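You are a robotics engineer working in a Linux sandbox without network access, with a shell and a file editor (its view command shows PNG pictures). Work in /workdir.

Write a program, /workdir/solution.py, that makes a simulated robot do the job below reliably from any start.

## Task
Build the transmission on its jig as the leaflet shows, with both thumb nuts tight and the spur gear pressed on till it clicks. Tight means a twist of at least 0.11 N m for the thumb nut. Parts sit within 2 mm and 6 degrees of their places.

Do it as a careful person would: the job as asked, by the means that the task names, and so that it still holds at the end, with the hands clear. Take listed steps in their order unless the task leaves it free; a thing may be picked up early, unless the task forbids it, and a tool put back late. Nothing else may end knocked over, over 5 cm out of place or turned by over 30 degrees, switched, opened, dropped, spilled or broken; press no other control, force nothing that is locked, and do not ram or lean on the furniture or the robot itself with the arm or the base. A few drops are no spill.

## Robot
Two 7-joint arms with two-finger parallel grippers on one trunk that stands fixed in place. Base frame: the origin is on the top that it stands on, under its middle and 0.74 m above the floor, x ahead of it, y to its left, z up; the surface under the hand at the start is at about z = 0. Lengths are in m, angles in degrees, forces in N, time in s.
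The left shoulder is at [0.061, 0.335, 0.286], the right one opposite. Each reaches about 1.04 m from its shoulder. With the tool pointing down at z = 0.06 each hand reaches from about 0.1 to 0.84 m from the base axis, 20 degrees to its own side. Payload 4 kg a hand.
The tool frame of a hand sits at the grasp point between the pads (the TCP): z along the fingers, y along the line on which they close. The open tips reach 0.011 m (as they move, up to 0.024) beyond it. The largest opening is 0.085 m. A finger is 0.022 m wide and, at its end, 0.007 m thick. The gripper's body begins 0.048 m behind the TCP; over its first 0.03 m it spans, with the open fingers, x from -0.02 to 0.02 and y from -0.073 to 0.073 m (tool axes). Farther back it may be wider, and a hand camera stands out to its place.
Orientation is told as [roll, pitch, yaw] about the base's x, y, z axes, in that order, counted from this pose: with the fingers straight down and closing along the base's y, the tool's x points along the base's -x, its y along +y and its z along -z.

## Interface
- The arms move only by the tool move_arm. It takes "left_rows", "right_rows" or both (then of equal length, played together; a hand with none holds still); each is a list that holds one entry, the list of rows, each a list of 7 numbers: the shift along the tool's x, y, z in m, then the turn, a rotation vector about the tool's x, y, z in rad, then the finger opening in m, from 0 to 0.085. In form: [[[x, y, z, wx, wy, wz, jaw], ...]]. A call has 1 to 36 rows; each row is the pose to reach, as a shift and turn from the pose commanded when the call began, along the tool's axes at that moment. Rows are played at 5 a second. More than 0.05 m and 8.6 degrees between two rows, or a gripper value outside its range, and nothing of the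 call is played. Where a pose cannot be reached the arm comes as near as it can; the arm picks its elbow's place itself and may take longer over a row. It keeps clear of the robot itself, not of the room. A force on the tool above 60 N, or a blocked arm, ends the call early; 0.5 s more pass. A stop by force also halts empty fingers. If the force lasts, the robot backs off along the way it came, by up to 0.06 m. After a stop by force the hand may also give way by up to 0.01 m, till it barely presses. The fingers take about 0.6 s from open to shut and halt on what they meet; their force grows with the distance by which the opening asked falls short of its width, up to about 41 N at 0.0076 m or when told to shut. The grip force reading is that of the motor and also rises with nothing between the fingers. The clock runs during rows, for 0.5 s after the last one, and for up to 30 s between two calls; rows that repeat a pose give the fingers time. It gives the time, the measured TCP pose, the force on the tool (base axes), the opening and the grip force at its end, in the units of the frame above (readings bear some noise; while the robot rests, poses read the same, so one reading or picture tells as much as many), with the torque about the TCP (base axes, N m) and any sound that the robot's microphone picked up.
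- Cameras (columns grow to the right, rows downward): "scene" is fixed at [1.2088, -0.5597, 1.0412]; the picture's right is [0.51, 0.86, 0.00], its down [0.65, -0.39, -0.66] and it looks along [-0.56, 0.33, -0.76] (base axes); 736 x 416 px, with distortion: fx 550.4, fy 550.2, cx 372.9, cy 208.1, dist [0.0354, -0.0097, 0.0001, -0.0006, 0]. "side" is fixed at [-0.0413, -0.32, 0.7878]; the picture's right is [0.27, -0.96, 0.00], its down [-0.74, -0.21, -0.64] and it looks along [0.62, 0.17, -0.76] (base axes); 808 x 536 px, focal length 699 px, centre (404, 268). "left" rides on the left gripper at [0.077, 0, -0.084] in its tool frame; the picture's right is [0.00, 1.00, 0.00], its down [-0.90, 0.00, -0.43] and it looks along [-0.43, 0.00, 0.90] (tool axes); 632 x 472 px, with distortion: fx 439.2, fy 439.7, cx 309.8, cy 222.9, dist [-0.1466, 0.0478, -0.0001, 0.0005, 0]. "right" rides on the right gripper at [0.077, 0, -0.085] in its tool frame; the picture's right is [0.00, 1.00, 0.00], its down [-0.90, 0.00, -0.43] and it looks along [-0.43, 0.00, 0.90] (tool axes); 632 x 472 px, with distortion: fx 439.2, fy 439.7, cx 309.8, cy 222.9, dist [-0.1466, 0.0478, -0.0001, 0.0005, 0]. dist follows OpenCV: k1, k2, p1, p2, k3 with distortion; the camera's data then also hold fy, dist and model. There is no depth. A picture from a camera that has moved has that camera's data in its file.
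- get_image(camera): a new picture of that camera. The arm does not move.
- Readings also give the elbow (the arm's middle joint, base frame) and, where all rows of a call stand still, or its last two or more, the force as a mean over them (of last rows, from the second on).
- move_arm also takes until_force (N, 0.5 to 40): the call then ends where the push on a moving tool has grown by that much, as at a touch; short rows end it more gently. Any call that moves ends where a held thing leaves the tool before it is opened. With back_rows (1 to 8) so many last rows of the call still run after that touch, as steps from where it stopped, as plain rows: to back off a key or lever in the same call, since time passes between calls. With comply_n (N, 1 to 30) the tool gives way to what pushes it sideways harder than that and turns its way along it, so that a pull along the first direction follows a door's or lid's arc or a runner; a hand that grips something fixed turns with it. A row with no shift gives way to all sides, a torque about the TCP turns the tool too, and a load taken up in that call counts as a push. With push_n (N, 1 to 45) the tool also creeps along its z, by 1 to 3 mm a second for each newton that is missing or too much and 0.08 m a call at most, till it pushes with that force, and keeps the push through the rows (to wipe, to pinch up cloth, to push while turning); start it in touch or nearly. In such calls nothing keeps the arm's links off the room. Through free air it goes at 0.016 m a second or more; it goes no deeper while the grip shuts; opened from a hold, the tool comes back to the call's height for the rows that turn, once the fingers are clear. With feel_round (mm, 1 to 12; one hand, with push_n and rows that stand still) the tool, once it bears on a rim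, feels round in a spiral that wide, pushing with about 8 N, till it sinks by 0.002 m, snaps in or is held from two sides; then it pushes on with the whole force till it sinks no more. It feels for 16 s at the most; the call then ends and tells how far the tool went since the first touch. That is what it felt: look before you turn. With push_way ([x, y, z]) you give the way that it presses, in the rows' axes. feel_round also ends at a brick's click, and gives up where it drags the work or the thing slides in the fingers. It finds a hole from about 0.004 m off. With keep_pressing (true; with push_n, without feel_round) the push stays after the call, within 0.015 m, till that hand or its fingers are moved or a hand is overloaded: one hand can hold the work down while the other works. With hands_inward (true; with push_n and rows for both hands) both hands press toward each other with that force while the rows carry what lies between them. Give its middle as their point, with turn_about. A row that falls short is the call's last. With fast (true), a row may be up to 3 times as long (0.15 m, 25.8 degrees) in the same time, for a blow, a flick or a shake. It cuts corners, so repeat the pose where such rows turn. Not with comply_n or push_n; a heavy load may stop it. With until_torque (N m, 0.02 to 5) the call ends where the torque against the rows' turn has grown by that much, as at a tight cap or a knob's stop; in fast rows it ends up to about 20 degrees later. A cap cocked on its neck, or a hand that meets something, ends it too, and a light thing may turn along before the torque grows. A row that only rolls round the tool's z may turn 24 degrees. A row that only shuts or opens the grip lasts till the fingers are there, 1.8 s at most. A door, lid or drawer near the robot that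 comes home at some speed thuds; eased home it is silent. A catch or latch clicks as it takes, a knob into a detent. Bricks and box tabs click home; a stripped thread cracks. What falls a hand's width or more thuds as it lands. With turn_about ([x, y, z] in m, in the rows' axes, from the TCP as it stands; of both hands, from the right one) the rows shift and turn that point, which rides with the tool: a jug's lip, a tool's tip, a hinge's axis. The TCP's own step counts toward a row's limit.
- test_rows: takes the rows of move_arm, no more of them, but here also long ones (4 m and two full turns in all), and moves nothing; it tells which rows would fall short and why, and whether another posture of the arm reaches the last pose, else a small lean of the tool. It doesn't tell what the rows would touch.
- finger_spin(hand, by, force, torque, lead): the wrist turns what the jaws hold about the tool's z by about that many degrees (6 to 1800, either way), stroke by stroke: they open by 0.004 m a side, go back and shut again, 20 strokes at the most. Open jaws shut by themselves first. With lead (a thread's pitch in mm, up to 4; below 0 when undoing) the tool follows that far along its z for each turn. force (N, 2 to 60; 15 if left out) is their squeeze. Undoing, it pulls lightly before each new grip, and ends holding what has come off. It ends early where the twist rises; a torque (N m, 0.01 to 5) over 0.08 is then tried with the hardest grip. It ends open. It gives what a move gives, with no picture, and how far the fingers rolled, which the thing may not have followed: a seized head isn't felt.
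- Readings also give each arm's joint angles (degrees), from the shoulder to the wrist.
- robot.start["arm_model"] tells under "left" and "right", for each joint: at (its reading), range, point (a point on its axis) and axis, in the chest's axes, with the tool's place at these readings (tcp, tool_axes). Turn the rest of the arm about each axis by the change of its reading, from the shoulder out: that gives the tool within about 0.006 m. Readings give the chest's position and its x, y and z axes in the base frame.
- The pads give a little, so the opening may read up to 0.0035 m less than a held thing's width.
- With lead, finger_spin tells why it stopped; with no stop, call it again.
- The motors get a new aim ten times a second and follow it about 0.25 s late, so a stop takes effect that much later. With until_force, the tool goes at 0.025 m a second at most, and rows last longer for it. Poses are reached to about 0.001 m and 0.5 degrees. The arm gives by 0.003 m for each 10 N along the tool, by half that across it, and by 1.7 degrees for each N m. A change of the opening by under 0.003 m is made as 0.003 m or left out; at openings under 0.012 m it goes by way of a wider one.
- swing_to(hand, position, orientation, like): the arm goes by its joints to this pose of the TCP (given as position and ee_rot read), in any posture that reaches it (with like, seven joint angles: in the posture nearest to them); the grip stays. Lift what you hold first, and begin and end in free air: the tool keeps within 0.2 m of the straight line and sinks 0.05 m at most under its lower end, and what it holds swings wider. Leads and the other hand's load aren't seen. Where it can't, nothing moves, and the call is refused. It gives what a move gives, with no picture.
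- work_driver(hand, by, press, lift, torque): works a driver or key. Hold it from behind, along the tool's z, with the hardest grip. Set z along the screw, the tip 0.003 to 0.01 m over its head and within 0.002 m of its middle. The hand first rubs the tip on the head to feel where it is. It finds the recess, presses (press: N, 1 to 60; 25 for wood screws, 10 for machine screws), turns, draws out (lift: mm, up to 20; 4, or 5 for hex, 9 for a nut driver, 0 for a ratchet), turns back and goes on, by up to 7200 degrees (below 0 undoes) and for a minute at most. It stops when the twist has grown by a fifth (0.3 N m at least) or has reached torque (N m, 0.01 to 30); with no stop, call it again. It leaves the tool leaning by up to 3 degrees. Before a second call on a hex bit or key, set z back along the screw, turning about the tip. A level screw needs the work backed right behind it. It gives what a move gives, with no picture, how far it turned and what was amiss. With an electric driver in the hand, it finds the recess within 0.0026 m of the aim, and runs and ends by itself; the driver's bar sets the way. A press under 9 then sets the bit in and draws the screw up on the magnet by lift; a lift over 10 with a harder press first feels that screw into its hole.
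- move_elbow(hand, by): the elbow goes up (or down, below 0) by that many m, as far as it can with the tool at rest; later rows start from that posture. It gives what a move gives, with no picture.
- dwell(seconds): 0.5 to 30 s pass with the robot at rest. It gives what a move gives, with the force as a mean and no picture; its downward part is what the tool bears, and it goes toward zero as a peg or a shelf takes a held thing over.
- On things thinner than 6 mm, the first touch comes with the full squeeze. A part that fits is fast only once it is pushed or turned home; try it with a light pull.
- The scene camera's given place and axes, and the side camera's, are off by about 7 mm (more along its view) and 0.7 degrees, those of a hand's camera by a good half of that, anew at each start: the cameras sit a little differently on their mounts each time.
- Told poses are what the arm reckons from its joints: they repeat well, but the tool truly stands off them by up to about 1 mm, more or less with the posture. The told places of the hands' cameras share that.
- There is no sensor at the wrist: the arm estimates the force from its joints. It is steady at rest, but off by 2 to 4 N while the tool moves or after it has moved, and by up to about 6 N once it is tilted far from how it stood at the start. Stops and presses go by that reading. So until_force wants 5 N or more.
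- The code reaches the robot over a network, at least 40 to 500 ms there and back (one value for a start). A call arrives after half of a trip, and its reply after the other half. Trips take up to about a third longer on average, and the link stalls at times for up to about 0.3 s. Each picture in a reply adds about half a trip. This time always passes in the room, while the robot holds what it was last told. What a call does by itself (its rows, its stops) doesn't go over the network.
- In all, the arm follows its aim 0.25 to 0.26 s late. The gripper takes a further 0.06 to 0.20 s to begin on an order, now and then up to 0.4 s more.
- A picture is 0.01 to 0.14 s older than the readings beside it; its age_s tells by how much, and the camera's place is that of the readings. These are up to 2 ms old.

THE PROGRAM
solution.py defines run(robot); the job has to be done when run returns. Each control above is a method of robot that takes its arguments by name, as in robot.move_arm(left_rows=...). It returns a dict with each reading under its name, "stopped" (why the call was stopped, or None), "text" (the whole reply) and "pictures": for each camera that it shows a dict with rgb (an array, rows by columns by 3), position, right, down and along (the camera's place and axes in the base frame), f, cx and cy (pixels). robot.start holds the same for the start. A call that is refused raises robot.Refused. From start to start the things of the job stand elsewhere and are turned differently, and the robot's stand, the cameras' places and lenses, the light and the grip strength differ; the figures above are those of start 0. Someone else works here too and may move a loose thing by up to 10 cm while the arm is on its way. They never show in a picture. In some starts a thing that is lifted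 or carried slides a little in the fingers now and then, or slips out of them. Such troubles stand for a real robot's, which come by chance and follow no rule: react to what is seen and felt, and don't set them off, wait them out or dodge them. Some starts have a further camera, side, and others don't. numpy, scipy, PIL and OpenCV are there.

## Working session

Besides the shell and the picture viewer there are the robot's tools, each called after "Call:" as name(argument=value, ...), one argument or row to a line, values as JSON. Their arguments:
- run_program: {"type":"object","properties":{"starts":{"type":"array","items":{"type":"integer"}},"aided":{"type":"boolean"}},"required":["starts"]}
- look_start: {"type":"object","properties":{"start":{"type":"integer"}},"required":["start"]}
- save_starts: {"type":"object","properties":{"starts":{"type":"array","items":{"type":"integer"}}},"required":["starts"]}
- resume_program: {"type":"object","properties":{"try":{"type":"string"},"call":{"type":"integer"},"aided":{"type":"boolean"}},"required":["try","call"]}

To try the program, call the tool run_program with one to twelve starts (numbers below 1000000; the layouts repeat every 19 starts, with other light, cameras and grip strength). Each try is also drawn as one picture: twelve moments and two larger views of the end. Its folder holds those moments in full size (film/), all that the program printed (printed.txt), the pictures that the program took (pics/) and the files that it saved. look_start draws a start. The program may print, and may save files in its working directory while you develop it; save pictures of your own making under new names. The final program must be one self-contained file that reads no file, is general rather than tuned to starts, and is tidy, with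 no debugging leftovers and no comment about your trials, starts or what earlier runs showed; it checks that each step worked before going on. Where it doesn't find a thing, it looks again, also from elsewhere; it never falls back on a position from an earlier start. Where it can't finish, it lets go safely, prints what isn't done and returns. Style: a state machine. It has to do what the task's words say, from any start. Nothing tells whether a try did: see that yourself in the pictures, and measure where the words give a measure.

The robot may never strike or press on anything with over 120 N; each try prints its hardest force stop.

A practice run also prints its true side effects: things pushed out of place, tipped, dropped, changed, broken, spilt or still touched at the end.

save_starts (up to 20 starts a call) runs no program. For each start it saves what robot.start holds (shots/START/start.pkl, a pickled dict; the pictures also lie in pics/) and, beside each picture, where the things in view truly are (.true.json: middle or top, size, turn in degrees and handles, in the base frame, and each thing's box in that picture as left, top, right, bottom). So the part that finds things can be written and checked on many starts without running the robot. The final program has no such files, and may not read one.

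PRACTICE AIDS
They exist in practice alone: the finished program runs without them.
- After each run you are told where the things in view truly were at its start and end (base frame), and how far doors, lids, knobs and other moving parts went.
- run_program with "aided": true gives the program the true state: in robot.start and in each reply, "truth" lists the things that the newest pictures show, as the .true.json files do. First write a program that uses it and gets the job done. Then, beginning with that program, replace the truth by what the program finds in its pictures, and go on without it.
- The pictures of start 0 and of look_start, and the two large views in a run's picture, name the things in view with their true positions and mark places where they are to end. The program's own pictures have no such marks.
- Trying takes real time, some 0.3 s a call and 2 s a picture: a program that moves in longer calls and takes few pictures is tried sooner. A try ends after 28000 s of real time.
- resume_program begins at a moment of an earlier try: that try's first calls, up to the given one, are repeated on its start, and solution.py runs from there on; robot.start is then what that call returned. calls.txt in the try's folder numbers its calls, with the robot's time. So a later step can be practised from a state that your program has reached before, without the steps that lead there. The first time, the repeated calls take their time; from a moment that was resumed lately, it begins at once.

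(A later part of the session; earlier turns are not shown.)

```bash
cd /workdir && ls && wc -l src/*.py && cat build.py && grep -n "LOG" src/*.py | wc -l
```

```text
ba.py
ba9.pkl
build.py
cal.pkl
col.pkl
core.py
data.py
dev
ed.py
fall.py
geo.py
lib0.py
mont.py
pics
runs
rv.py
shots
solution.py
src
st.py
start0
starts.txt
t1.py
t2.py
t3.py
t_a.py
t_cal.py
t_chk.py
t_col.py
t_dbg.py
t_drift.py
t_e.py
t_edge.py
t_find.py
t_hyp.py
t_hyp2.py
t_lead.py
t_nom.py
t_plan.py
t_route.py
t_slide.py
t_study.py
t_tr.py
t_true.py
t_v.py
t_v2.py
t_views.py
tr.sh
tr2.sh
tr3.sh
v
   82 src/a_geometry.py
  160 src/b_arm.py
  237 src/c_shapes.py
  229 src/d_vision.py
  275 src/e_scene.py
  233 src/f_plan.py
  548 src/g_job.py
 1764 total
import sys,glob
parts=sorted(glob.glob('src/*.py'))
txt=''.join(open(p).read() for p in parts)
open('core.py','w').write(txt)
for t in sys.argv[1:]: txt+='\n\n'+open(t).read()
open('solution.py','w').write(txt)
print(len(txt.split('\n')),'lines')
17
```

```bash
cd /workdir && cat src/g_job.py
```

```text
# ---------------------------------------------------------------- the job

PARKED = (360, 290, 470, 0, 0, 25)
SWEEP = ((260, 270, 20), (350, 270, 0), (520, 270, 0), (660, 260, -5), (760, 240, -22))
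SWEEP_LANES = (-80, -210, -10)
ROUND_THE_JIG = ((0, 30), (-100, 15), (-190, 30), (-280, 15))
PROBES = ((0, 0), (1.6, 0), (-1.6, 0), (0, 1), (0, -1), (1.6, 1), (-1.6, -1), (1.6, -1), (-1.6, 1), (3.2, 0), (-3.2, 0))
GEARS = (DIFFERENTIAL, IDLER, TOP_SHAFT)
NUT_TORQUE = 0.15
NUT_WIDTH = 18.6
LAST_TURN = 80.0
MOST_SETBACKS = 10


@dataclass
class Step:
    """One step of the leaflet.

    Heights are those of the part's underside: in its seat, where it can first touch the
    work, and below which it is caught and can be let go. The finger tips press it with
    press_force at most, at press_height and press_x, with the opening press_jaw.
    """
    name: str
    shape: Shape
    x: float
    y: float
    seat: float
    entry: float
    caught: float
    press_force: float = 0.0
    press_height: float = 0.0
    press_jaw: float = 0.0
    press_x: float = 0.0


STEPS = [
    Step("lower bearing", BEARING, 0, 0, 29.0, 34.0, 33.2, 48, 8, 12),
    Step("differential gear", DIFFERENTIAL, 0, 0, 21.5, 37.0, 31.0, 15, 58),
    Step("idler gear", IDLER, IDLER_X, 0, 26.0, 34.0, 30.5, 12, 40),
    Step("top shaft", TOP_SHAFT, TOP_X, 0, 26.3, 34.0, 30.5, 12, 59),
    Step("cover", COVER, 0, 0, 44.0, 78.0, 50.0, 25, 14, 28, STUD_X),
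    Step("first thumb nut", NUT, STUD_X, STUD_Y, 58.0, 69.0, 65.0, 8, 13, 8),
    Step("second thumb nut", NUT, STUD_X, -STUD_Y, 58.0, 69.0, 65.0, 8, 13, 8),
    Step("upper bearing", BEARING, 0, 0, 58.0, 79.5, 77.0, 53, 8, 17),
    Step("spur gear", SPUR, TOP_X, 0, 72.3, 85.3, 80.0, 50, 15),
]


class Job:
    """The state machine: each state does its work and returns the next one."""

    def __init__(self, robot):
        self.robot, self.arm = robot, Arm(robot, "right")
        self.camera = Camera(robot.start["pictures"]["right"], self.arm.pose)
        self.scene, self.jig, self.fitted = Scene(), None, []
        self.todo = list(STEPS)
        self.part = self.grasp = self.in_hand = self.gripped = self.work = self.height = self.confirmed = None
        self.views, self.first_round, self.barred, self.bare = [], [], [], None
        self.setbacks = self.searches = self.probes = self.presses = self.spin = self.pad_middle = 0

    def run(self):
        state = self.prepare
        while state:
            try:
                state = state()
            except (Trouble, self.robot.Refused) as trouble:
                print(f"{self.step.name}: {trouble}")
                state = self.retry(1, self.recover) if state != self.finish else None
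        print("Not done: " + ", ".join(step.name for step in self.todo) if self.todo else "The transmission is built.")

    # -- helpers

    @property
    def step(self):
        return self.todo[0] if self.todo else STEPS[-1]

    def retry(self, setback, state):
        """The state, unless this step has had too many setbacks."""
        self.setbacks += setback
        return state if self.setbacks <= MOST_SETBACKS else self.finish

    def others(self, part):
        return [thing for thing in self.scene.things + ROBOT_POSTS if thing is not part]

    def missing(self):
        """The shapes of the parts still to be fitted whose places are not known, the easiest to find first."""
        shapes = [step.shape for step in self.todo]
        for thing in self.scene.things:
            if thing.shape in shapes and thing not in self.fitted:
                shapes.remove(thing.shape)
        return sorted(shapes, key=lambda shape: (shape is TOP_SHAFT, -shape.radius))

    def look(self):
        self.arm.rest()
        picture = self.robot.get_image(camera="right")["pictures"]["right"]
        return View(self.camera, picture, self.arm.pose, self.arm.gap)

    def body(self, jaw):
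        """Points on the hand and on what it holds, in the tool frame."""
        if self.in_hand is None:
            return hand_points(jaw)
        return np.r_[hand_points(self.grasp.width), carry(self.in_hand, self.part.shape.hull)]

    def go_home(self):
        self.arm.call("swing_to", position=list(HOME[:3] / 1000), orientation=[0, 0, 0], like=HOME_JOINTS)

    def travel(self, goal, jaw=None, then=()):
        """Goes to a pose from which the poses in then are in reach; False if there is no way."""
        body = self.body(self.arm.gap if jaw is None else max(jaw, self.arm.gap))
        for rows in islice(routes(self.arm, goal, body, self.others(None), 40 if self.in_hand is None else 25), 8):
            if self.arm.can_play(rows, then):
                if not self.arm.play(rows, jaw):
                    raise Trouble(self.arm.why)
                return True
        return False

    def holds(self):
        return -3 < self.arm.gap - self.grasp.width < 2 and "left the tool" not in self.arm.why

    def check_hold(self):
        if not self.holds():
            self.in_hand = None
            raise Trouble(f"not in the fingers, which read {self.arm.gap:.1f} mm")

    def let_go(self, spare):
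        self.arm.set_jaw(self.grasp.width + spare)
        self.in_hand = None

    def seat(self, height):
        """The part's pose over its seat."""
        return self.work @ flat(self.step.x, self.step.y, height, self.spin)

    def held_height(self):
        return (self.arm.pose @ self.in_hand)[2, 3] - self.work[2, 3]

    def tool_over_seat(self, tip_height, gap):
        """The tool's pose over the seat, with its finger tips at a height."""
        return self.seat(tip_height + overhang(gap)) @ frame((self.step.press_x, 0, 0), CAMERA_AHEAD)

    def find_work(self, view, hiding):
        """Takes the jig's place from this picture, which makes up for the arm's error in this posture."""
        seen, match = align(self.jig, [view], [1.5, 1.5, 0.4, 0.1, 0.1, 0.3], hiding, reaches=(6, 4, 3, 2.5, 2))
        LOG.append(("jig", (seen.pose - self.jig.pose)[:3, 3], heading(seen.pose[:3, 0]), match))
        pose = seen.pose if match > 0.5 and np.linalg.norm(seen.centre - self.jig.centre) < 3 else self.jig.pose
        self.work = flat(*pose[:3, 3], heading(pose[:3, 0]))

    def measure_hold(self, view, slid):
        """Fits the held part to the picture, across the tool or, if it slid, along it; tells whether it matches."""
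        shape, axes, fits = self.part.shape, view.tool[:3, :3], []
        shifts = np.array(list(product(np.arange(-4, 4.1, 0.5), (-0.5, 0, 0.5), [0])))[:, ::-1 if slid else 1] @ axes.T
        if shape is COVER:
            spread = [1.5, 0.5, 2, 1, 3, 3] if slid else [1.5, 1.5, 0.2, 0.2, 0.2, 3]
            turns, reaches = product([0], *[(-4, -2, 0, 2, 4) if slid else [0]] * 2), WIDE_REACHES[3 * slid:]
        else:
            spread = [0.3, 0.3, 2, 0.3, 1, 0.01] if slid else [1.5, 1.5, 0.2, 0.2, 0.2, 0.01]
            turns, reaches = [(0, 0, 0)], WIDE_REACHES[4:]
        for by in turns:
            guess = likeliest(Thing(shape, view.tool @ frame(axes=turn(by)) @ self.in_hand), shifts, [view])
            fits.append(align(guess, [view], spread, axes=axes, reaches=reaches))
        seen, match = max(fits, key=lambda fit: fit[1])
        LOG.append(("hold", (inverse(view.tool) @ seen.pose - self.in_hand)[:3, 3], turned_by(seen.pose, view.tool @ self.in_hand), match))
        if match < (0.8 if slid and shape is COVER else 0.7):
            return False
        self.in_hand = inverse(view.tool) @ seen.pose
        return True

    def still_held(self, view):
        """Whether the part's place in the fingers is still known, after taking up a slide."""
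        slid = slide(Thing(self.part.shape, self.gripped.tool @ self.in_hand), self.gripped, view)
        LOG.append(("slid", slid))
        if self.part.shape in GEARS:
            return slid < 7
        return slid < 1 or self.measure_hold(view, True)

    def shows_in_seat(self):
        """Looks for the part on its seat's axis, from two sides if need be; gives it or None."""
        step, others = self.step, [self.jig, *self.fitted]
        shifts = np.array(list(product((-0.6, 0, 0.6), (-0.6, 0, 0.6), np.arange(-0.5, step.entry - step.seat, 0.5))))
        for side in (0, 90):
            self.spin = 0
            part = Thing(step.shape, self.seat(step.seat))
            self.spin = side
            self.travel(self.tool_over_seat(max(part.centre[2] + 75, step.entry + step.press_height + 20), 45), 45)
            view = self.look()
            self.find_work(view, [part, *self.fitted])
            self.spin = 0
            part.pose = self.seat(step.seat)
            seen, match = align(likeliest(part, shifts, [view], others), [view], [0.4, 0.4, 1.5, 1, 1, 0.01], others)
            sure = sureness(seen, match, [view], others)
            LOG.append(("check", seen.centre - part.centre, seen.tilt, match, sure))
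            if sure > 0.4:
                return seen
        return None

    def sweep(self):
        """Pictures along the table, on another lane each time."""
        lane, views = SWEEP_LANES[self.searches % len(SWEEP_LANES)], []
        self.searches += 1
        for x, z, lean in SWEEP:
            if self.travel(tool_pose([x, lane, z, 0, lean, 0]), OPEN):
                views.append(self.look())
        if not views:
            raise Trouble("the arm cannot go over the table")
        return views

    def circle(self):
        """Pictures of the jig from all sides."""
        views = []
        for yaw, slant in ROUND_THE_JIG:
            axes = turn(UP * yaw) @ turn([0, 25.5 - slant, 0]) @ FINGERS_DOWN
            eye = self.camera.on_tool @ [0, 0, 250, 1]
            if self.travel(frame(self.jig.centre - axes @ eye[:3], axes)):
                views.append(self.look())
        return views

    def circle_again(self):
        """The same pictures of the jig as at first, with what is new on it marked."""
        views = []
        for before in self.first_round:
            if self.travel(before.tool):
                view = self.look()
                view.compare(before, view.covered(self.jig.bodies) * (1 - view.covered(bodies_of(self.fitted), 3)))
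                views.append(view)
        return views

    def look_round(self, point):
        """Three pictures of a point from close by, from sides that lie well apart."""
        options, views = list(viewpoints(point, self.camera, self.others(None))), []

        def cost(option):
            apart = min([50] + [angle_between(option[1], view.pose[:3, 2]) for view in views])
            return option[2] - apart + turned_by(option[0], self.arm.aim) / 25

        for _ in range(min(8, len(options))):
            options.sort(key=cost)
            if len(views) < 3 and self.travel(options.pop(0)[0], OPEN):
                views.append(self.look())
        return views

    def locate(self, shape, spot):
        """Looks for a part from close by; notes and gives it if it lies there."""
        spot = spot * [1, 1, 0] + (self.scene.floor(spot) + 15) * UP
        views = self.look_round(spot)
        found = [self.scene.study(shape, views, spot) if len(views) > 1 else (None, 0.0)]
        more = with_news(showing(self.views, spot), shape)
        if more and found[0][1] < 0.8 and self.jig.distance(spot[None])[0] < 25:
            found.append(self.scene.study(shape, views + more, spot))
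        thing, sure = max(found, key=lambda result: result[1])
        LOG.append(("located", shape.name, spot, thing and thing.centre, thing and thing.tilt, [f[1] for f in found]))
        if sure < 0.45:
            return None
        self.scene.things.append(thing)
        return thing

    def take_stock(self, views):
        """Finds the leaflet and the gear block, and keeps those parts that still lie where they lay."""
        parts = [thing for thing in self.scene.things if thing.shape in PINCHES and thing not in self.fitted]
        leaflet = find_leaflet(views)
        self.scene.things = [self.jig, *self.fitted, *parts] + [leaflet] * bool(leaflet)
        for part in parts:
            near = showing(views, part.centre)[:5]
            seen, sure = self.scene.settle(part, near, [part], False)
            LOG.append(("kept", part.shape.name, seen.centre - part.centre, sure))
            if near and (sure < 0.45 or np.linalg.norm(seen.centre - part.centre) > 3):
                self.scene.things.remove(part)
        block, sure = self.scene.find(BLOCK, views)
        if sure > 0.4:
            self.scene.things.append(block)
        self.views, self.bare, self.barred = views, from_above(views, "table", 0.0) > 0.5, []

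    # -- states

    def prepare(self):
        """Parks the left arm and brings the right one into its working posture."""
        Arm(self.robot, "left").move(tool_pose(PARKED))
        joints = self.arm.reading("joint angles")
        if abs(joints[0]) > 90 or joints[1] < 0:
            self.go_home()
        return self.survey

    def survey(self):
        """Finds the jig, the camera's true place on the hand, and the parts."""
        views = self.sweep()
        hues = np.concatenate([log_colours(view.rgb)[:270:4, ::4, :2] for view in views[:4]])
        self.camera.table_hue = np.median(hues, (0, 1))
        jig, sure = Scene().find(JIG, views)
        if sure < 0.15:
            raise Trouble("the jig is not in sight")
        leaflet = find_leaflet(views)
        self.jig, self.scene.things = jig, [jig] + [leaflet] * bool(leaflet)
        try:
            self.first_round = self.circle()
            fullest = max(views, key=lambda view: view.shows(carry(jig.pose, JIG.points)).sum())
            self.jig = calibrate(jig, [fullest] + self.first_round)
        except Trouble:
            self.jig = None
            raise
        self.work = self.jig.pose
        self.take_stock(views + self.first_round)
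        return self.study

    def search(self):
        """Looks the whole table over again."""
        self.take_stock(self.sweep() + self.circle_again())
        return self.study

    def study(self):
        """Finds the parts that are missing. Those that may have fallen over are looked at from close by."""
        untouched = self.part is None
        for shape in sorted(self.missing(), key=lambda shape: untouched or shape is not self.step.shape):
            part, sure = self.scene.find(shape, self.views)
            LOG.append(("stock", shape.name, part and part.centre, sure))
            if untouched and sure > 0.7:
                self.scene.things.append(part)
                continue
            spots = self.scene.leads(shape, self.views)
            if sure > 0.4 and all(np.linalg.norm((spot - part.centre)[:2]) > 15 for spot in spots):
                spots.insert(0 if sure > 0.7 else len(spots), part.centre)
            if not any(self.locate(shape, spot) for spot in spots) and untouched and sure > SURE:
                self.scene.things.append(part)
        return self.choose

    def choose(self):
        """Chooses the part for this step and the way to grasp it."""
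        parts, options = [t for t in self.scene.things if t.shape is self.step.shape and t not in self.fitted], []
        for part in parts:
            grasp = best_grasp(part, self.others(part), self.arm.aim, self.barred)
            if grasp:
                on_jig = part.hull[:, 2].min() > 5 and self.jig.distance(part.hull).min() < 25
                options.append((grasp.cost + crowding(way_out(part, self.others(part))[1]) - 500 * on_jig, part, grasp))
        if not options:
            self.scene.things = [thing for thing in self.scene.things if thing not in parts]
            raise Trouble("no way to grasp the part" if parts else "the part is not in sight")
        _, self.part, self.grasp = min(options, key=lambda option: option[0])
        LOG.append(("grasp", stance_of(self.grasp.tool).round(), self.grasp.width, self.grasp.jaw, self.grasp.left, self.grasp.cost))
        if self.travel(self.grasp.stand_off, self.grasp.jaw, [self.grasp.tool]):
            return self.inspect
        self.barred.append(self.grasp.tool)
        return self.choose

    def inspect(self):
        """Looks at the part and its neighbours from close by, and corrects the grasp."""
        view, part = self.look(), self.part
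        nearby = self.scene.near(part.centre, 45, but=[part])
        seen, sure = self.scene.settle(likeliest(part, square(6, 0.6), [view], nearby), [view], [part], False)
        LOG.append(("seen", seen.centre - part.centre, seen.tilt, sure))
        if sure > SURE:
            part.pose = seen.pose
        elif part is not self.confirmed:
            self.scene.things.remove(part)
            self.confirmed = self.locate(part.shape, part.centre)
            if not self.confirmed:
                raise Trouble("the part is not where it was")
            return self.retry(0.5, self.choose)
        for thing in nearby:
            if thing.shape not in (LEAFLET, JIG) and thing not in self.fitted:
                seen, sure = self.scene.settle(thing, [view], but=[thing])
                if sure > 0.7 and np.linalg.norm(seen.centre - thing.centre) < 4:
                    thing.pose = seen.pose
        grasp = best_grasp(part, self.others(part), self.arm.aim, self.barred, 8)
        if not grasp or grasp.cost > self.grasp.cost + 10 or np.linalg.norm((grasp.stand_off - self.arm.aim)[:3, 3]) > 12:
            return self.retry(0.25, self.choose)
        self.grasp = grasp
        return self.pick

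    def pick(self):
        """Grips the part and lifts it."""
        arm, grasp, part = self.arm, self.grasp, self.part
        arm.move(grasp.tool @ frame((0, 0, 15 - STAND_OFF)), grasp.jaw, step=10)
        if not arm.move(grasp.tool, step=5, until_force=7):
            self.barred.append(grasp.tool)
            raise Trouble("the fingers met something on the way down: " + arm.why)
        arm.set_jaw(0)
        self.gripped = self.look()
        self.check_hold()
        self.scene.things.remove(part)
        self.in_hand = between_pads(inverse(arm.pose) @ part.pose, inverse(part.pose) @ grasp.tool, self.pad_middle)
        if part.shape not in GEARS and grasp.left < 0 and self.measure_hold(self.gripped, False) and part.shape is BEARING:
            self.pad_middle = self.in_hand[1, 3]
        aside = way_out(part, self.others(part))[0]
        rise = [2 * UP, 3 * UP + aside, 15 * UP + aside, 30 * UP + aside]
        arm.play(frame(rise) @ arm.aim)
        self.check_hold()
        return self.bring if grasp.left < 0 else self.retry(0.25, self.set_down)

    def set_down(self):
        """Sets the part down on a free spot, as upright as it can, to take it again with a better grasp."""
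        arm = self.arm
        options = set_downs(self.part.shape, self.in_hand, self.grasp.width, arm.aim, self.bare, self.others(None))
        for tool, lying in islice(options, 15):
            if self.travel(frame(25 * UP) @ tool, then=[tool]):
                break
        else:
            raise Trouble("no free spot to set the part down")
        self.check_hold()
        arm.move(frame(5 * UP) @ tool, step=5, until_force=6)
        list(arm.bear_down(tool[:3, 3], 2.5, 1.5))
        arm.relax()
        self.check_hold()
        LOG.append(("stood", stance_of(tool).round(), (arm.pose - tool)[:3, 3], Thing(lying.shape, tool @ self.in_hand).tilt))
        self.let_go(12)
        self.scene.things.append(lying)
        self.barred = []
        arm.move(arm.aim @ frame((0, 0, -STAND_OFF)), step=15)
        return self.choose

    def bring(self):
        """Carries the part over its seat."""
        step, things = self.step, self.scene.things + ROBOT_POSTS
        if step.shape is not COVER:
            self.in_hand = self.in_hand @ flat(yaw=heading(inverse(self.in_hand)[:3, 0]))
        fingers = np.r_[hand_points(self.grasp.width), hand_points(self.grasp.width + 6)]
        for self.spin in (0,) if step.shape is COVER else (0, 30, -30, 60, -60, 90, -90, 180):
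            tool = self.seat(step.seat + 4) @ inverse(self.in_hand)
            over = self.seat(step.entry + 40) @ inverse(self.in_hand)
            if clearance(swept(carry(tool, fingers), 40 * UP), things) > 0 and self.travel(over, then=[tool]):
                self.check_hold()
                self.probes = 0
                return self.offer
        raise Trouble("no way to the seat")

    def offer(self):
        """Measures the part against the jig and lowers it into its seat; if it lands beside, tries the next spot."""
        arm, step = self.arm, self.step
        arm.move(self.seat(step.entry + 14) @ inverse(self.in_hand), step=5, until_force=8)
        view = self.look()
        self.check_hold()
        if not self.still_held(view):
            raise Trouble("the part has slid in the fingers")
        self.find_work(view, [Thing(step.shape, view.tool @ self.in_hand), *self.fitted])
        tool = self.seat(0) @ flat(*PROBES[self.probes]) @ inverse(self.in_hand)
        for over in (7, 3.5):
            arm.move(frame((step.entry + over) * UP) @ tool, step=3, until_force=8)
        for above, sank in arm.bear_down(tool[:3, 3] + step.seat * UP, 5 if step.shape is COVER else 8):
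            if above < 1.2 and sank < 1:
                break
        self.height = self.held_height()
        arm.relax()
        self.check_hold()
        LOG.append(("height", self.height))
        if self.height > step.caught:
            self.probes += 1
            arm.shift(max(0, step.entry + 6 - self.height) * UP, step=5)
            if self.probes == len(PROBES):
                raise Trouble("the part does not go into its seat")
            return self.offer
        if step.shape is NUT and self.height < step.seat + 2:
            self.in_hand = self.in_hand @ frame(2 * NUT.centre, FINGERS_DOWN)
            raise Trouble("the nut slides over the thread, so it is upside down")
        self.let_go(6 if step.shape is BEARING else 10)
        if step.shape is NUT:
            return self.screw
        arm.shift(35 * UP, step=12)
        return self.press if step.shape in (BEARING, SPUR) or abs(self.height - step.seat) > 1.2 else self.check

    def press(self):
        """Presses the part home with the finger tips, and feels that it is at its height."""
        arm, step = self.arm, self.step
        target = self.tool_over_seat(step.seat + step.press_height, step.press_jaw)
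        self.presses += 1
        arm.set_jaw(step.press_jaw)
        for over in (14, 7, 4):
            arm.move(frame((self.height - step.seat + over) * UP) @ target, step=8, until_force=8)
        for above, sank in arm.bear_down(target[:3, 3], step.press_force):
            if "snap" in arm.heard if step.shape is SPUR else above < 0.9 and sank < 0.4:
                break
        home = "snap" in arm.heard if step.shape is SPUR else abs(arm.pose[2, 3] - target[2, 3]) < 1.6
        LOG.append(("pressed", (arm.pose - target)[2, 3], arm.force, arm.heard))
        arm.relax()
        arm.shift(35 * UP, step=12)
        if not home:
            raise Trouble("the part does not go home")
        return self.check

    def screw(self):
        """Runs the nut down till the wrist feels the twist."""
        arm = self.arm
        for _ in range(5):
            arm.move(self.tool_over_seat(self.height + 4.5, NUT_WIDTH))
            arm.call("finger_spin", by=1200, force=15, torque=NUT_TORQUE, lead=0.8)
            self.height = arm.pose[2, 3] - self.tool_over_seat(4.5, NUT_WIDTH)[2, 3]
            LOG.append(("spun", self.height, arm.reply["text"].split("\n")[-1:]))
            if "rose to the torque" in arm.reply["text"]:
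                arm.shift(45 * UP, step=15)
                arm.call("move_elbow", by=0.3)
                return self.tighten
            self.spin = heading((inverse(self.work) @ arm.pose)[:3, 0])
        self.height = None
        raise Trouble("the nut does not come tight")

    def tighten(self):
        """The wrist gauges a twist only roughly, so the nut is turned on, with the hardest grip, till the pads slip."""
        arm, self.spin = self.arm, 0
        tool = self.tool_over_seat(self.step.seat + 5, NUT_WIDTH)
        if not self.travel(frame(45 * UP) @ tool, NUT_WIDTH + 12, [tool]):
            raise Trouble("no way to the nut")
        arm.move(tool, step=5, until_force=8)
        arm.set_jaw(0)
        if abs(arm.gap - NUT_WIDTH) > 2 or not arm.move(arm.aim @ flat(yaw=LAST_TURN)):
            raise Trouble("the fingers could not turn the nut")
        arm.set_jaw(NUT_WIDTH + 12)
        arm.shift(35 * UP, step=12)
        return self.press

    def check(self):
        """Sees that the part sits in its place."""
        step = self.step
        if not self.shows_in_seat():
            raise Trouble("the part does not show in its place")
        self.fitted.append(Thing(step.shape, self.seat(step.seat)))
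        self.scene.things.append(self.fitted[-1])
        self.todo.pop(0)
        self.barred, self.arm.heard, self.height, self.setbacks, self.presses = [], "", None, 0, 0
        return self.choose if self.todo else self.finish

    def recover(self):
        """Gets the hand clear; then sets down what it holds, or finds out where the part is."""
        arm = self.arm
        if self.in_hand is not None and not self.holds():
            self.in_hand = None
        if self.in_hand is None:
            arm.set_jaw(arm.gap + 5)
        arm.shift(max(0, 150 - arm.aim[2, 3]) * UP, step=15)
        arm.call("move_elbow", by=0.3)
        if self.in_hand is not None:
            self.height = None
            return self.set_down
        if not self.jig:
            return self.survey
        seen = self.height is not None and self.presses < 4 and self.shows_in_seat()
        if not seen:
            self.height, self.presses = None, 0
            return self.search
        self.height = seen.pose[2, 3] - self.work[2, 3]
        return self.screw if self.step.shape is NUT else self.press

    def finish(self):
        """Puts down what the hand still holds and leaves it clear of everything."""
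        if self.in_hand is not None:
            self.arm.shift(-self.arm.aim[2, 3] * UP, step=5, until_force=6)
        self.arm.set_jaw(self.arm.gap + 10)
        self.arm.shift(max(0, 200 - self.arm.aim[2, 3]) * UP)


def run(robot):
    Job(robot).run()
```

```bash
cd /workdir && cat src/a_geometry.py src/b_arm.py src/c_shapes.py
```

```text
"""Builds the transmission on its jig with the right arm and its hand camera.

Lengths are in mm, angles in degrees; poses are 4 x 4 matrices in the base frame.
"""
from dataclasses import dataclass
from functools import lru_cache
from itertools import islice, product

import cv2
import numpy as np
from scipy.ndimage import gaussian_filter1d, maximum_filter, minimum_filter
from scipy.optimize import least_squares
from scipy.spatial.transform import Rotation

# ---------------------------------------------------------------- geometry

UP = np.array([0.0, 0.0, 1.0])
FINGERS_DOWN = np.diag([-1.0, 1.0, -1.0])


def unit(v):
    return v / np.maximum(np.linalg.norm(v, axis=-1, keepdims=True), 1e-9)


def turn(vector):
    return Rotation.from_rotvec(vector, degrees=True).as_matrix()


def frame(position=(0, 0, 0), axes=np.eye(3)):
    position = np.asarray(position, float)
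    pose = np.zeros(np.broadcast_shapes(position.shape[:-1], axes.shape[:-2]) + (4, 4))
    pose[..., :3, :3], pose[..., :3, 3], pose[..., 3, 3] = axes, position, 1
    return pose


def flat(x=0, y=0, z=0, yaw=0):
    return frame((x, y, z), turn(UP * yaw))


def inverse(pose):
    return np.linalg.inv(pose)


def carry(pose, points):
    """The points (n x 3) of a frame, or of a stack of frames, in its parent frame."""
    return points @ np.swapaxes(pose[..., :3, :3], -1, -2) + pose[..., None, :3, 3]


def halfway(a, b):
    rotation = Rotation.from_matrix(np.array([a[:3, :3], b[:3, :3]])).mean()
    return frame((a[:3, 3] + b[:3, 3]) / 2, rotation.as_matrix())


def angle_between(a, b):
    return np.degrees(np.arccos(np.clip(np.sum(unit(a) * unit(b), -1), -1, 1)))


def swing(a, b):
    """The shortest rotation vector that takes direction a to direction b."""
    return unit(np.cross(a, b)) * angle_between(a, b)


def heading(v):
    return np.degrees(np.arctan2(v[..., 1], v[..., 0]))


def wrap(angle):
    return (angle + 180) % 360 - 180


def tool_pose(stance):
    """A stance is x, y, z, the lean about x and y, and the yaw of the tool."""
    stance = np.asarray(stance, float)
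    lean = turn(stance[..., 3:6] * [1, 1, 0])
    return frame(stance[..., :3], lean @ turn(stance[..., 5:6] * UP) @ FINGERS_DOWN)


def stance_of(pose):
    lean = swing(-UP, pose[:3, 2])
    yaw = heading((turn(-lean) @ pose[:3, :3] @ FINGERS_DOWN)[:, 0])
    return np.r_[pose[:3, 3], lean[:2], yaw]


# ---------------------------------------------------------------- the arm

SHOULDER = np.array([60.0, -335.0, 286.0])
UPPER_ARM, FOREARM, HAND = 421.0, 314.0, 310.0
HOME = np.array([420.0, -200.0, 280.0, 0.0, 0.0, 0.0])
HOME_JOINTS = [-10, 25, -30, 90, 15, 75, 140]
OPEN = 85.0


class Trouble(Exception):
    """A step did not go as planned."""


def overhang(gap):
    """How far the finger tips reach beyond the TCP at this opening."""
    return np.sqrt(56.0 ** 2 - (gap / 2 - 6.3) ** 2) - 31.7


def posture(poses):
    """Stretch, forearm twist, wrist bend and wrist roll at tool poses, with the elbow up."""
    x, y, z, tcp = (poses[..., :3, k] for k in range(4))
    span = tcp - HAND * z - SHOULDER
    stretch = np.linalg.norm(span, axis=-1, keepdims=True)
    out = span / stretch
    along = (UPPER_ARM ** 2 - FOREARM ** 2 + stretch ** 2) / (2 * stretch)
    rise = np.sqrt(np.maximum(UPPER_ARM ** 2 - along ** 2, 0))
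    forearm = unit(span - along * out - rise * unit(UP - out * out[..., 2:]))
    twist = angle_between(np.cross(UP, out), np.cross(forearm, z))
    roll = wrap(np.degrees(np.arctan2(np.sum(forearm * y, -1), np.sum(forearm * x, -1))) - 10)
    return stretch[..., 0], twist, angle_between(forearm, z), roll


def in_reach(poses, spare=0.0):
    """Whether the arm reaches these poses; spare (0 to 1) keeps it off its limits."""
    stretch, twist, bend, roll = posture(poses)
    return ((stretch > 265 + 20 * spare) & (stretch < 722 - 10 * spare) & (twist < 140 - 20 * spare)
            & (bend > 8 + 7 * spare) & (bend < 114 - 6 * spare) & (np.abs(roll) < 172 - 22 * spare))


def between(stances, step=40.0, lean=7.5):
    """Stances along straight legs through the given ones, close enough to be rows."""
    path = []
    for a, b in zip(stances[:-1], stances[1:]):
        d = b - a
        count = max(np.linalg.norm(d[:3]) / step, np.linalg.norm(d[3:]) / lean)
        path += list(np.linspace(a, b, int(np.ceil(count - 1e-6)) + 1)[1:])
    return np.array(path or stances[-1:])


class Arm:
    """One arm, commanded in the base frame.

    aim is the pose from which rows count. It is drawn toward the readings after each move,
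    so that the next one makes up for the error of the last.
    """

    def __init__(self, robot, side):
        self.robot, self.side = robot, side
        self.reply = robot.start
        self.aim = self.pose
        self.jaw = min(self.gap, OPEN)
        self.heard = ""

    def reading(self, name):
        return np.array(self.reply[f"{self.side}_{name}"], float)

    @property
    def pose(self):
        axes = Rotation.from_euler("xyz", self.reading("ee_rot"), degrees=True).as_matrix()
        return frame(self.reading("position") * 1000, axes @ FINGERS_DOWN)

    @property
    def gap(self):
        return float(self.reading("finger_gap")) * 1000

    @property
    def force(self):
        return self.reading("ft_force")

    @property
    def roll(self):
        return self.reading("joint angles")[6]

    @property
    def why(self):
        return (self.reply["stopped"] or "out of reach").split(";")[0]

    def note(self, reply):
        self.reply = reply
        self.heard += reply.get("heard", "")

    def rows(self, poses, jaw):
        steps = inverse(self.aim) @ poses
        turns = Rotation.from_matrix(steps[:, :3, :3]).as_rotvec()
        for k in range(1, len(turns)):
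            if np.linalg.norm(turns[k] - turns[k - 1]) > np.pi:
                turns[k] -= 2 * np.pi * unit(turns[k])
        return np.c_[steps[:, :3, 3] / 1000, turns, np.full(len(poses), jaw / 1000)].tolist()

    def can_play(self, poses, then=()):
        """Whether the robot finds the poses, and then some more, in reach."""
        poses = np.array([*poses[np.linspace(0, len(poses) - 1, min(len(poses), 30)).astype(int)], *then])
        return "fall short" not in self.robot.test_rows(**{f"{self.side}_rows": [self.rows(poses, self.jaw)]})["text"]

    def play(self, poses, jaw=None, **options):
        """Moves through the poses; tells whether the last one was reached."""
        self.jaw = self.jaw if jaw is None else float(np.clip(jaw, 0, OPEN))
        for first in range(0, len(poses), 20):
            leg, start = poses[first:first + 20], self.aim
            rows = {f"{self.side}_rows": [self.rows(leg, self.jaw)]}
            self.note(self.robot.move_arm(**rows, **options))
            if self.reply["stopped"] or "out of reach" in self.reply["text"]:
                self.aim = self.pose
                if "on the row's line" in self.reply["text"]:
                    way = unit(leg[-1][:3, 3] - start[:3, 3])
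                    gone = way @ (self.pose[:3, 3] - start[:3, 3])
                    self.aim = frame(start[:3, 3] + gone * way, start[:3, :3])
                return False
            self.aim = halfway(leg[-1], self.pose)
        return True

    def move(self, goal, jaw=None, step=40.0, **options):
        """Moves straight to a pose, turning the short way."""
        start, end = stance_of(self.aim), stance_of(goal)
        end[5] = start[5] + wrap(end[5] - start[5])
        return self.play(tool_pose(between([start, end], step)), jaw, **options)

    def shift(self, by, **options):
        return self.move(frame(by) @ self.aim, **options)

    def bear_down(self, target, limit, step=2.5):
        """Steps down over a target position till the push passes the limit, and keeps that push straight.

        After each step it yields how far the tool is above the target and how far it sank.
        """
        idle, push, off = self.force, np.zeros(3), self.pose[:3, 3] - target
        while push[2] < limit and off[2] > -3:
            aside = np.clip(0.015 * np.clip(push[2], 0, 10) * push - 0.7 * off, -1.5, 1.5)
            goal, before = frame([*aside[:2], -step]) @ self.aim, off[2]
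            if not self.play(np.array([goal, goal])):
                return
            self.aim, push, off = goal, self.force - idle, self.pose[:3, 3] - target
            LOG.append(("down", off, push))
            yield off[2], before - off[2]

    def relax(self):
        """Takes the push off."""
        self.move(frame(self.pose[:3, 3], self.aim[:3, :3]), step=8)

    def set_jaw(self, jaw):
        self.play(self.aim[None], jaw)

    def call(self, control, **arguments):
        self.note(getattr(self.robot, control)(hand=self.side, **arguments))
        self.aim = self.pose

    def rest(self):
        self.note(self.robot.dwell(seconds=0.5))


# ---------------------------------------------------------------- shapes


@dataclass
class Solid:
    """An upright prism: a disc, drawn out by length along x and by width to either side.

    edges names those that show in pictures: t the top rim, b the bottom rim, s the sides.
    """
    r: float
    z0: float
    z1: float
    edges: str = ""
    paint: str = ""
    x: float = 0.0
    y: float = 0.0
    length: float = 0.0
    width: float = 0.0
    taper: float = 0.0
    hole: bool = False
    inset: float = 0.25

    def distance(self, p):
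        along, across = p[..., 0] - self.x, np.maximum(np.abs(p[..., 1] - self.y) - self.width, 0)
        slope = self.taper / self.length if self.taper else 0.0
        s = np.clip(along - across * slope / np.sqrt(1 - slope ** 2), 0, self.length)
        side = np.hypot(along - s, across) - self.r + s * slope
        end = np.maximum(self.z0 - p[..., 2], p[..., 2] - self.z1) - 0.5 * self.hole
        return np.where((side > 0) & (end > 0), np.hypot(side, end), np.maximum(side, end))

    def rim(self, z, inset=0.0, spacing=2.0):
        """Points and tangents round the outline at height z."""
        angle = np.radians(np.arange(0.5, 361))
        out = np.c_[np.cos(angle), np.sin(angle)]
        far = self.length * out[:, :1] > self.taper
        outline = (out * (self.r - self.taper * far - inset) + [self.x, self.y]
                   + np.c_[far * self.length, np.sign(out[:, 1]) * self.width])
        run = np.r_[0, np.cumsum(np.linalg.norm(np.diff(outline, axis=0), axis=1))]
        at = np.linspace(0, run[-1], max(14, int(run[-1] / spacing)), endpoint=False)
        here, ahead = (np.c_[np.interp(s, run, outline[:, 0]), np.interp(s, run, outline[:, 1]), 0 * s + z]
                       for s in (at, at + 0.05))
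        return here, unit(ahead - here)


class Shape:
    """A rigid thing as a list of solids and holes, with its edges and painted spots."""

    def __init__(self, name, solids, spacing=2.0):
        self.name, self.solids = name, solids
        rims, spots = [], []
        for s in solids:
            for letter, z, up in (("t", s.z1, 1), ("b", s.z0, -1)):
                if letter in s.edges:
                    points, tangents = s.rim(z, spacing=spacing)
                    beside = points + np.cross(tangents, UP) - up * UP
                    keep = s.hole | (self.distance(beside) > 0) | (s.z1 - s.z0 < 1)
                    rims.append((points[keep], tangents[keep]))
            if s.paint:
                for z, inset in ((s.z0, s.inset), (s.z1, s.inset), ((s.z0 + s.z1) / 2, 0)):
                    points = s.rim(z, inset * s.r, 3 * spacing)[0]
                    spots += [(p, s.paint) for p in points[np.abs(self.distance(points)) < 0.3]]
        if rims:
            self.points, self.tangents = map(np.concatenate, zip(*rims))
            self.spots, self.paints = map(np.array, zip(*spots))
        self.bodies = [np.concatenate([s.rim(z, spacing=5.0)[0] for z in (s.z0, s.z1)]) for s in solids if not s.hole]
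        self.hull = np.concatenate(self.bodies)
        self.centre = (self.hull.min(0) + self.hull.max(0)) / 2
        self.radius = np.linalg.norm(self.hull - self.centre, axis=1).max()

    def distance(self, p):
        d = np.full(p.shape[:-1], np.inf)
        for s in self.solids:
            d = np.maximum(d, -s.distance(p)) if s.hole else np.minimum(d, s.distance(p))
        return d

    def edges(self, eye):
        """The rims, and the sides of the round solids as they show from the eye."""
        points, tangents = [self.points], [self.tangents]
        for s in self.solids:
            if "s" in s.edges:
                toward = eye - [s.x, s.y, eye[2]]
                half = np.degrees(np.arccos(min(1, s.r / max(np.linalg.norm(toward), 1e-6))))
                heights = np.arange(s.z0 + 1.5, s.z1 - 1, 1.5)[:, None]
                steep = np.linalg.norm(toward) < 0.2 * abs(eye[2] - s.z1)
                for side in () if steep else (-half, half):
                    points.append([s.x, s.y, 0] + s.r * turn(UP * side) @ unit(toward) + heights * UP)
                    tangents.append(np.ones_like(heights) * UP)
        return np.concatenate(points), np.concatenate(tangents)

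    def hides(self, points, eye):
        """Which of the points this shape hides from the eye; both in its own frame."""
        rays = unit(eye - points)
        nearest = np.sum((self.centre - points) * rays, -1)
        passing = np.linalg.norm(points + nearest[:, None] * rays - self.centre, axis=1) < self.radius
        steps = np.maximum(nearest[passing, None] - self.radius, 1) + np.arange(0, 2 * self.radius, 2.5)
        hidden = np.zeros(len(points), bool)
        trail = points[passing, None] + steps[..., None] * rays[passing, None]
        hidden[passing] = (self.distance(trail) < -0.2).any(axis=1)
        return hidden


IDLER_X, TOP_X, STUD_X, STUD_Y = 40.8, 65.6, 30.0, 38.0
CASE = dict(length=TOP_X, taper=14.4)

JIG = Shape("jig", [
    Solid(5, 0, 8, "t", x=-38, length=134, width=49),
    *[Solid(3.9, 8, 8.4, "t", x=x, y=y) for x in (-34, 91.8) for y in (-45, 45)],
    Solid(32.2, 14, 44, "t", "black", inset=0.05, **CASE),
    Solid(8.5, 34, 44, x=STUD_X, width=STUD_Y),
    *[Solid(5, 8, 34, x=STUD_X, y=y) for y in (-STUD_Y, STUD_Y)],
    *[Solid(2.5, 44, 69, "s", x=STUD_X, y=y) for y in (-STUD_Y, STUD_Y)],
    Solid(28.9, 34, 44, hole=True, **CASE),
    Solid(14.6, 29, 34, "t", hole=True),
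    Solid(8.1, 14, 29, "t", hole=True),
    *[Solid(4.3, 26, 34, "t", x=x, hole=True) for x in (IDLER_X, TOP_X)],
], spacing=3.0)
BLOCK = Shape("gear block", [Solid(2, 0, 22, "t", "wood", x=-83, length=166, width=30, inset=3)], spacing=5.0)
LEAFLET = Shape("leaflet", [Solid(5, -120, 3, x=-210, length=420, y=150, width=150)])

BEARING = Shape("bearing", [
    Solid(13.9, 0, 8, "tb"),
    Solid(11.7, 7.9, 8, "t", "navy", inset=0.15),
    Solid(8.2, 7.9, 8, "t"),
    Solid(6, 0, 8, "t", hole=True),
], spacing=1.5)
DIFFERENTIAL = Shape("differential gear", [
    Solid(25.8, 17.2, 29.5, "tb", "cream"),
    Solid(16.3, 29.5, 31.3, "", "cream"),
    Solid(7.8, 15.5, 17.2, "b"),
    Solid(5.6, 1.5, 15.5, "s"),
    Solid(5.6, 31.3, 56.5, "s", "black"),
    Solid(4.2, 0, 58, "tb"),
])
IDLER = Shape("idler gear", [
    Solid(14.5, 13, 24.8, "tb", "brass"),
    Solid(6.7, 8, 13, "bs"),
    Solid(6.7, 24.8, 27, "t"),
    Solid(3.9, 1.2, 8, "s"),
    Solid(3.9, 27, 38.8, "s"),
    Solid(2.6, 0, 40, "tb"),
], spacing=1.5)
TOP_SHAFT = Shape("top shaft", [
    Solid(10.5, 13, 25.4, "tbs", "steel"),
    Solid(6.7, 8, 13, "bs"),
    Solid(3.9, 1.2, 8, "s"),
    Solid(5, 25.4, 46.5, "ts"),
    Solid(3.25, 46.5, 57.8, "s"),
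    Solid(2.3, 0, 59, "tb"),
], spacing=1.5)
COVER = Shape("cover", [
    Solid(32.2, 0, 14, "tb", "red", **CASE),
    Solid(8.5, 0, 14, "", "red", x=STUD_X, width=STUD_Y),
    Solid(17.5, 14, 18.6, "t"),
    Solid(14.2, 14, 18.6, "t", hole=True),
    Solid(28.9, 0, 10, "b", hole=True, **CASE),
    Solid(7.05, 10, 14, "tb", hole=True),
    Solid(4.57, 10, 14, "tb", x=IDLER_X, hole=True),
    Solid(5.63, 10, 14, "tb", x=TOP_X, hole=True),
    *[Solid(3.05, 0, 14, "tb", x=STUD_X, y=y, hole=True) for y in (-STUD_Y, STUD_Y)],
])
NUT = Shape("thumb nut", [
    Solid(9.2, 3, 13, "tbs", "blue"),
    Solid(5.8, 0, 3, "b"),
    Solid(2.9, 0, 13, "tb", hole=True),
], spacing=1.5)
SPUR = Shape("spur gear", [
    Solid(26.7, 0, 5, "t", "white", inset=0.15),
    Solid(9, 5, 15, "t", "white"),
    Solid(3.5, 0, 15, "t", hole=True),
])


def box_points(x, y, z, spacing):
    """Points on the faces of a box given by three ranges; the first eight are its corners."""
    corners = np.stack(np.meshgrid(x, y, z), -1).reshape(-1, 3)
    ticks = [np.linspace(*r, int(np.ceil(abs(r[1] - r[0]) / spacing)) + 1) for r in (x, y, z)]
    grid = np.stack(np.meshgrid(*ticks), -1).reshape(-1, 3)
    return np.r_[corners, grid[np.isin(grid, corners).any(1) & ~np.isin(grid, corners).all(1)]]


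def finger_boxes(gap):
    """The pads and links of both fingers, in the tool frame."""
    tip, inner = overhang(gap), gap / 2
    pieces = [((-11, 11), (inner, inner + 7.5), (tip - 38, tip), 4),
              ((-13, 13), (inner + 7, inner + 15), (tip - 42, tip - 15), 7),
              ((-19, 19), (inner * 0.6, inner + 31), (-78, tip - 42), 13)]
    return [box_points(x, side * np.array(y), z, spacing) for x, y, z, spacing in pieces for side in (-1, 1)]


@lru_cache(64)
def hand_points(gap):
    body = box_points((-38, 38), (-48, 48), (-150, -70), 20)
    camera = box_points((40, 105), (-28, 28), (-125, -72), 14)
    wrist = box_points((-45, 45), (-45, 45), (-340, -150), 32)
    return np.concatenate(finger_boxes(gap) + [body, camera, wrist])


@lru_cache(64)
def hand_sketch(gap):
    """Some of the hand's points, for a quick test."""
    points = hand_points(gap)
    return points[np.unique(np.linspace(0, len(points) - 1, 240).astype(int))]


@dataclass(eq=False)
class Thing:
    """A shape at a pose."""
    shape: Shape
    pose: np.ndarray

    @property
    def centre(self):
        return carry(self.pose, self.shape.centre[None])[0]

    @property
    def tilt(self):
        return angle_between(self.pose[:3, 2], UP)

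    @property
    def hull(self):
        return carry(self.pose, self.shape.hull)

    @property
    def bodies(self):
        return [carry(self.pose, body) for body in self.shape.bodies]

    def moved(self, by):
        return Thing(self.shape, frame(by) @ self.pose)

    def distance(self, points):
        return self.shape.distance(carry(inverse(self.pose), points))

    def hides(self, points, eye):
        local = carry(inverse(self.pose), np.r_[points, [eye]])
        return self.shape.hides(local[:-1], local[-1])
```

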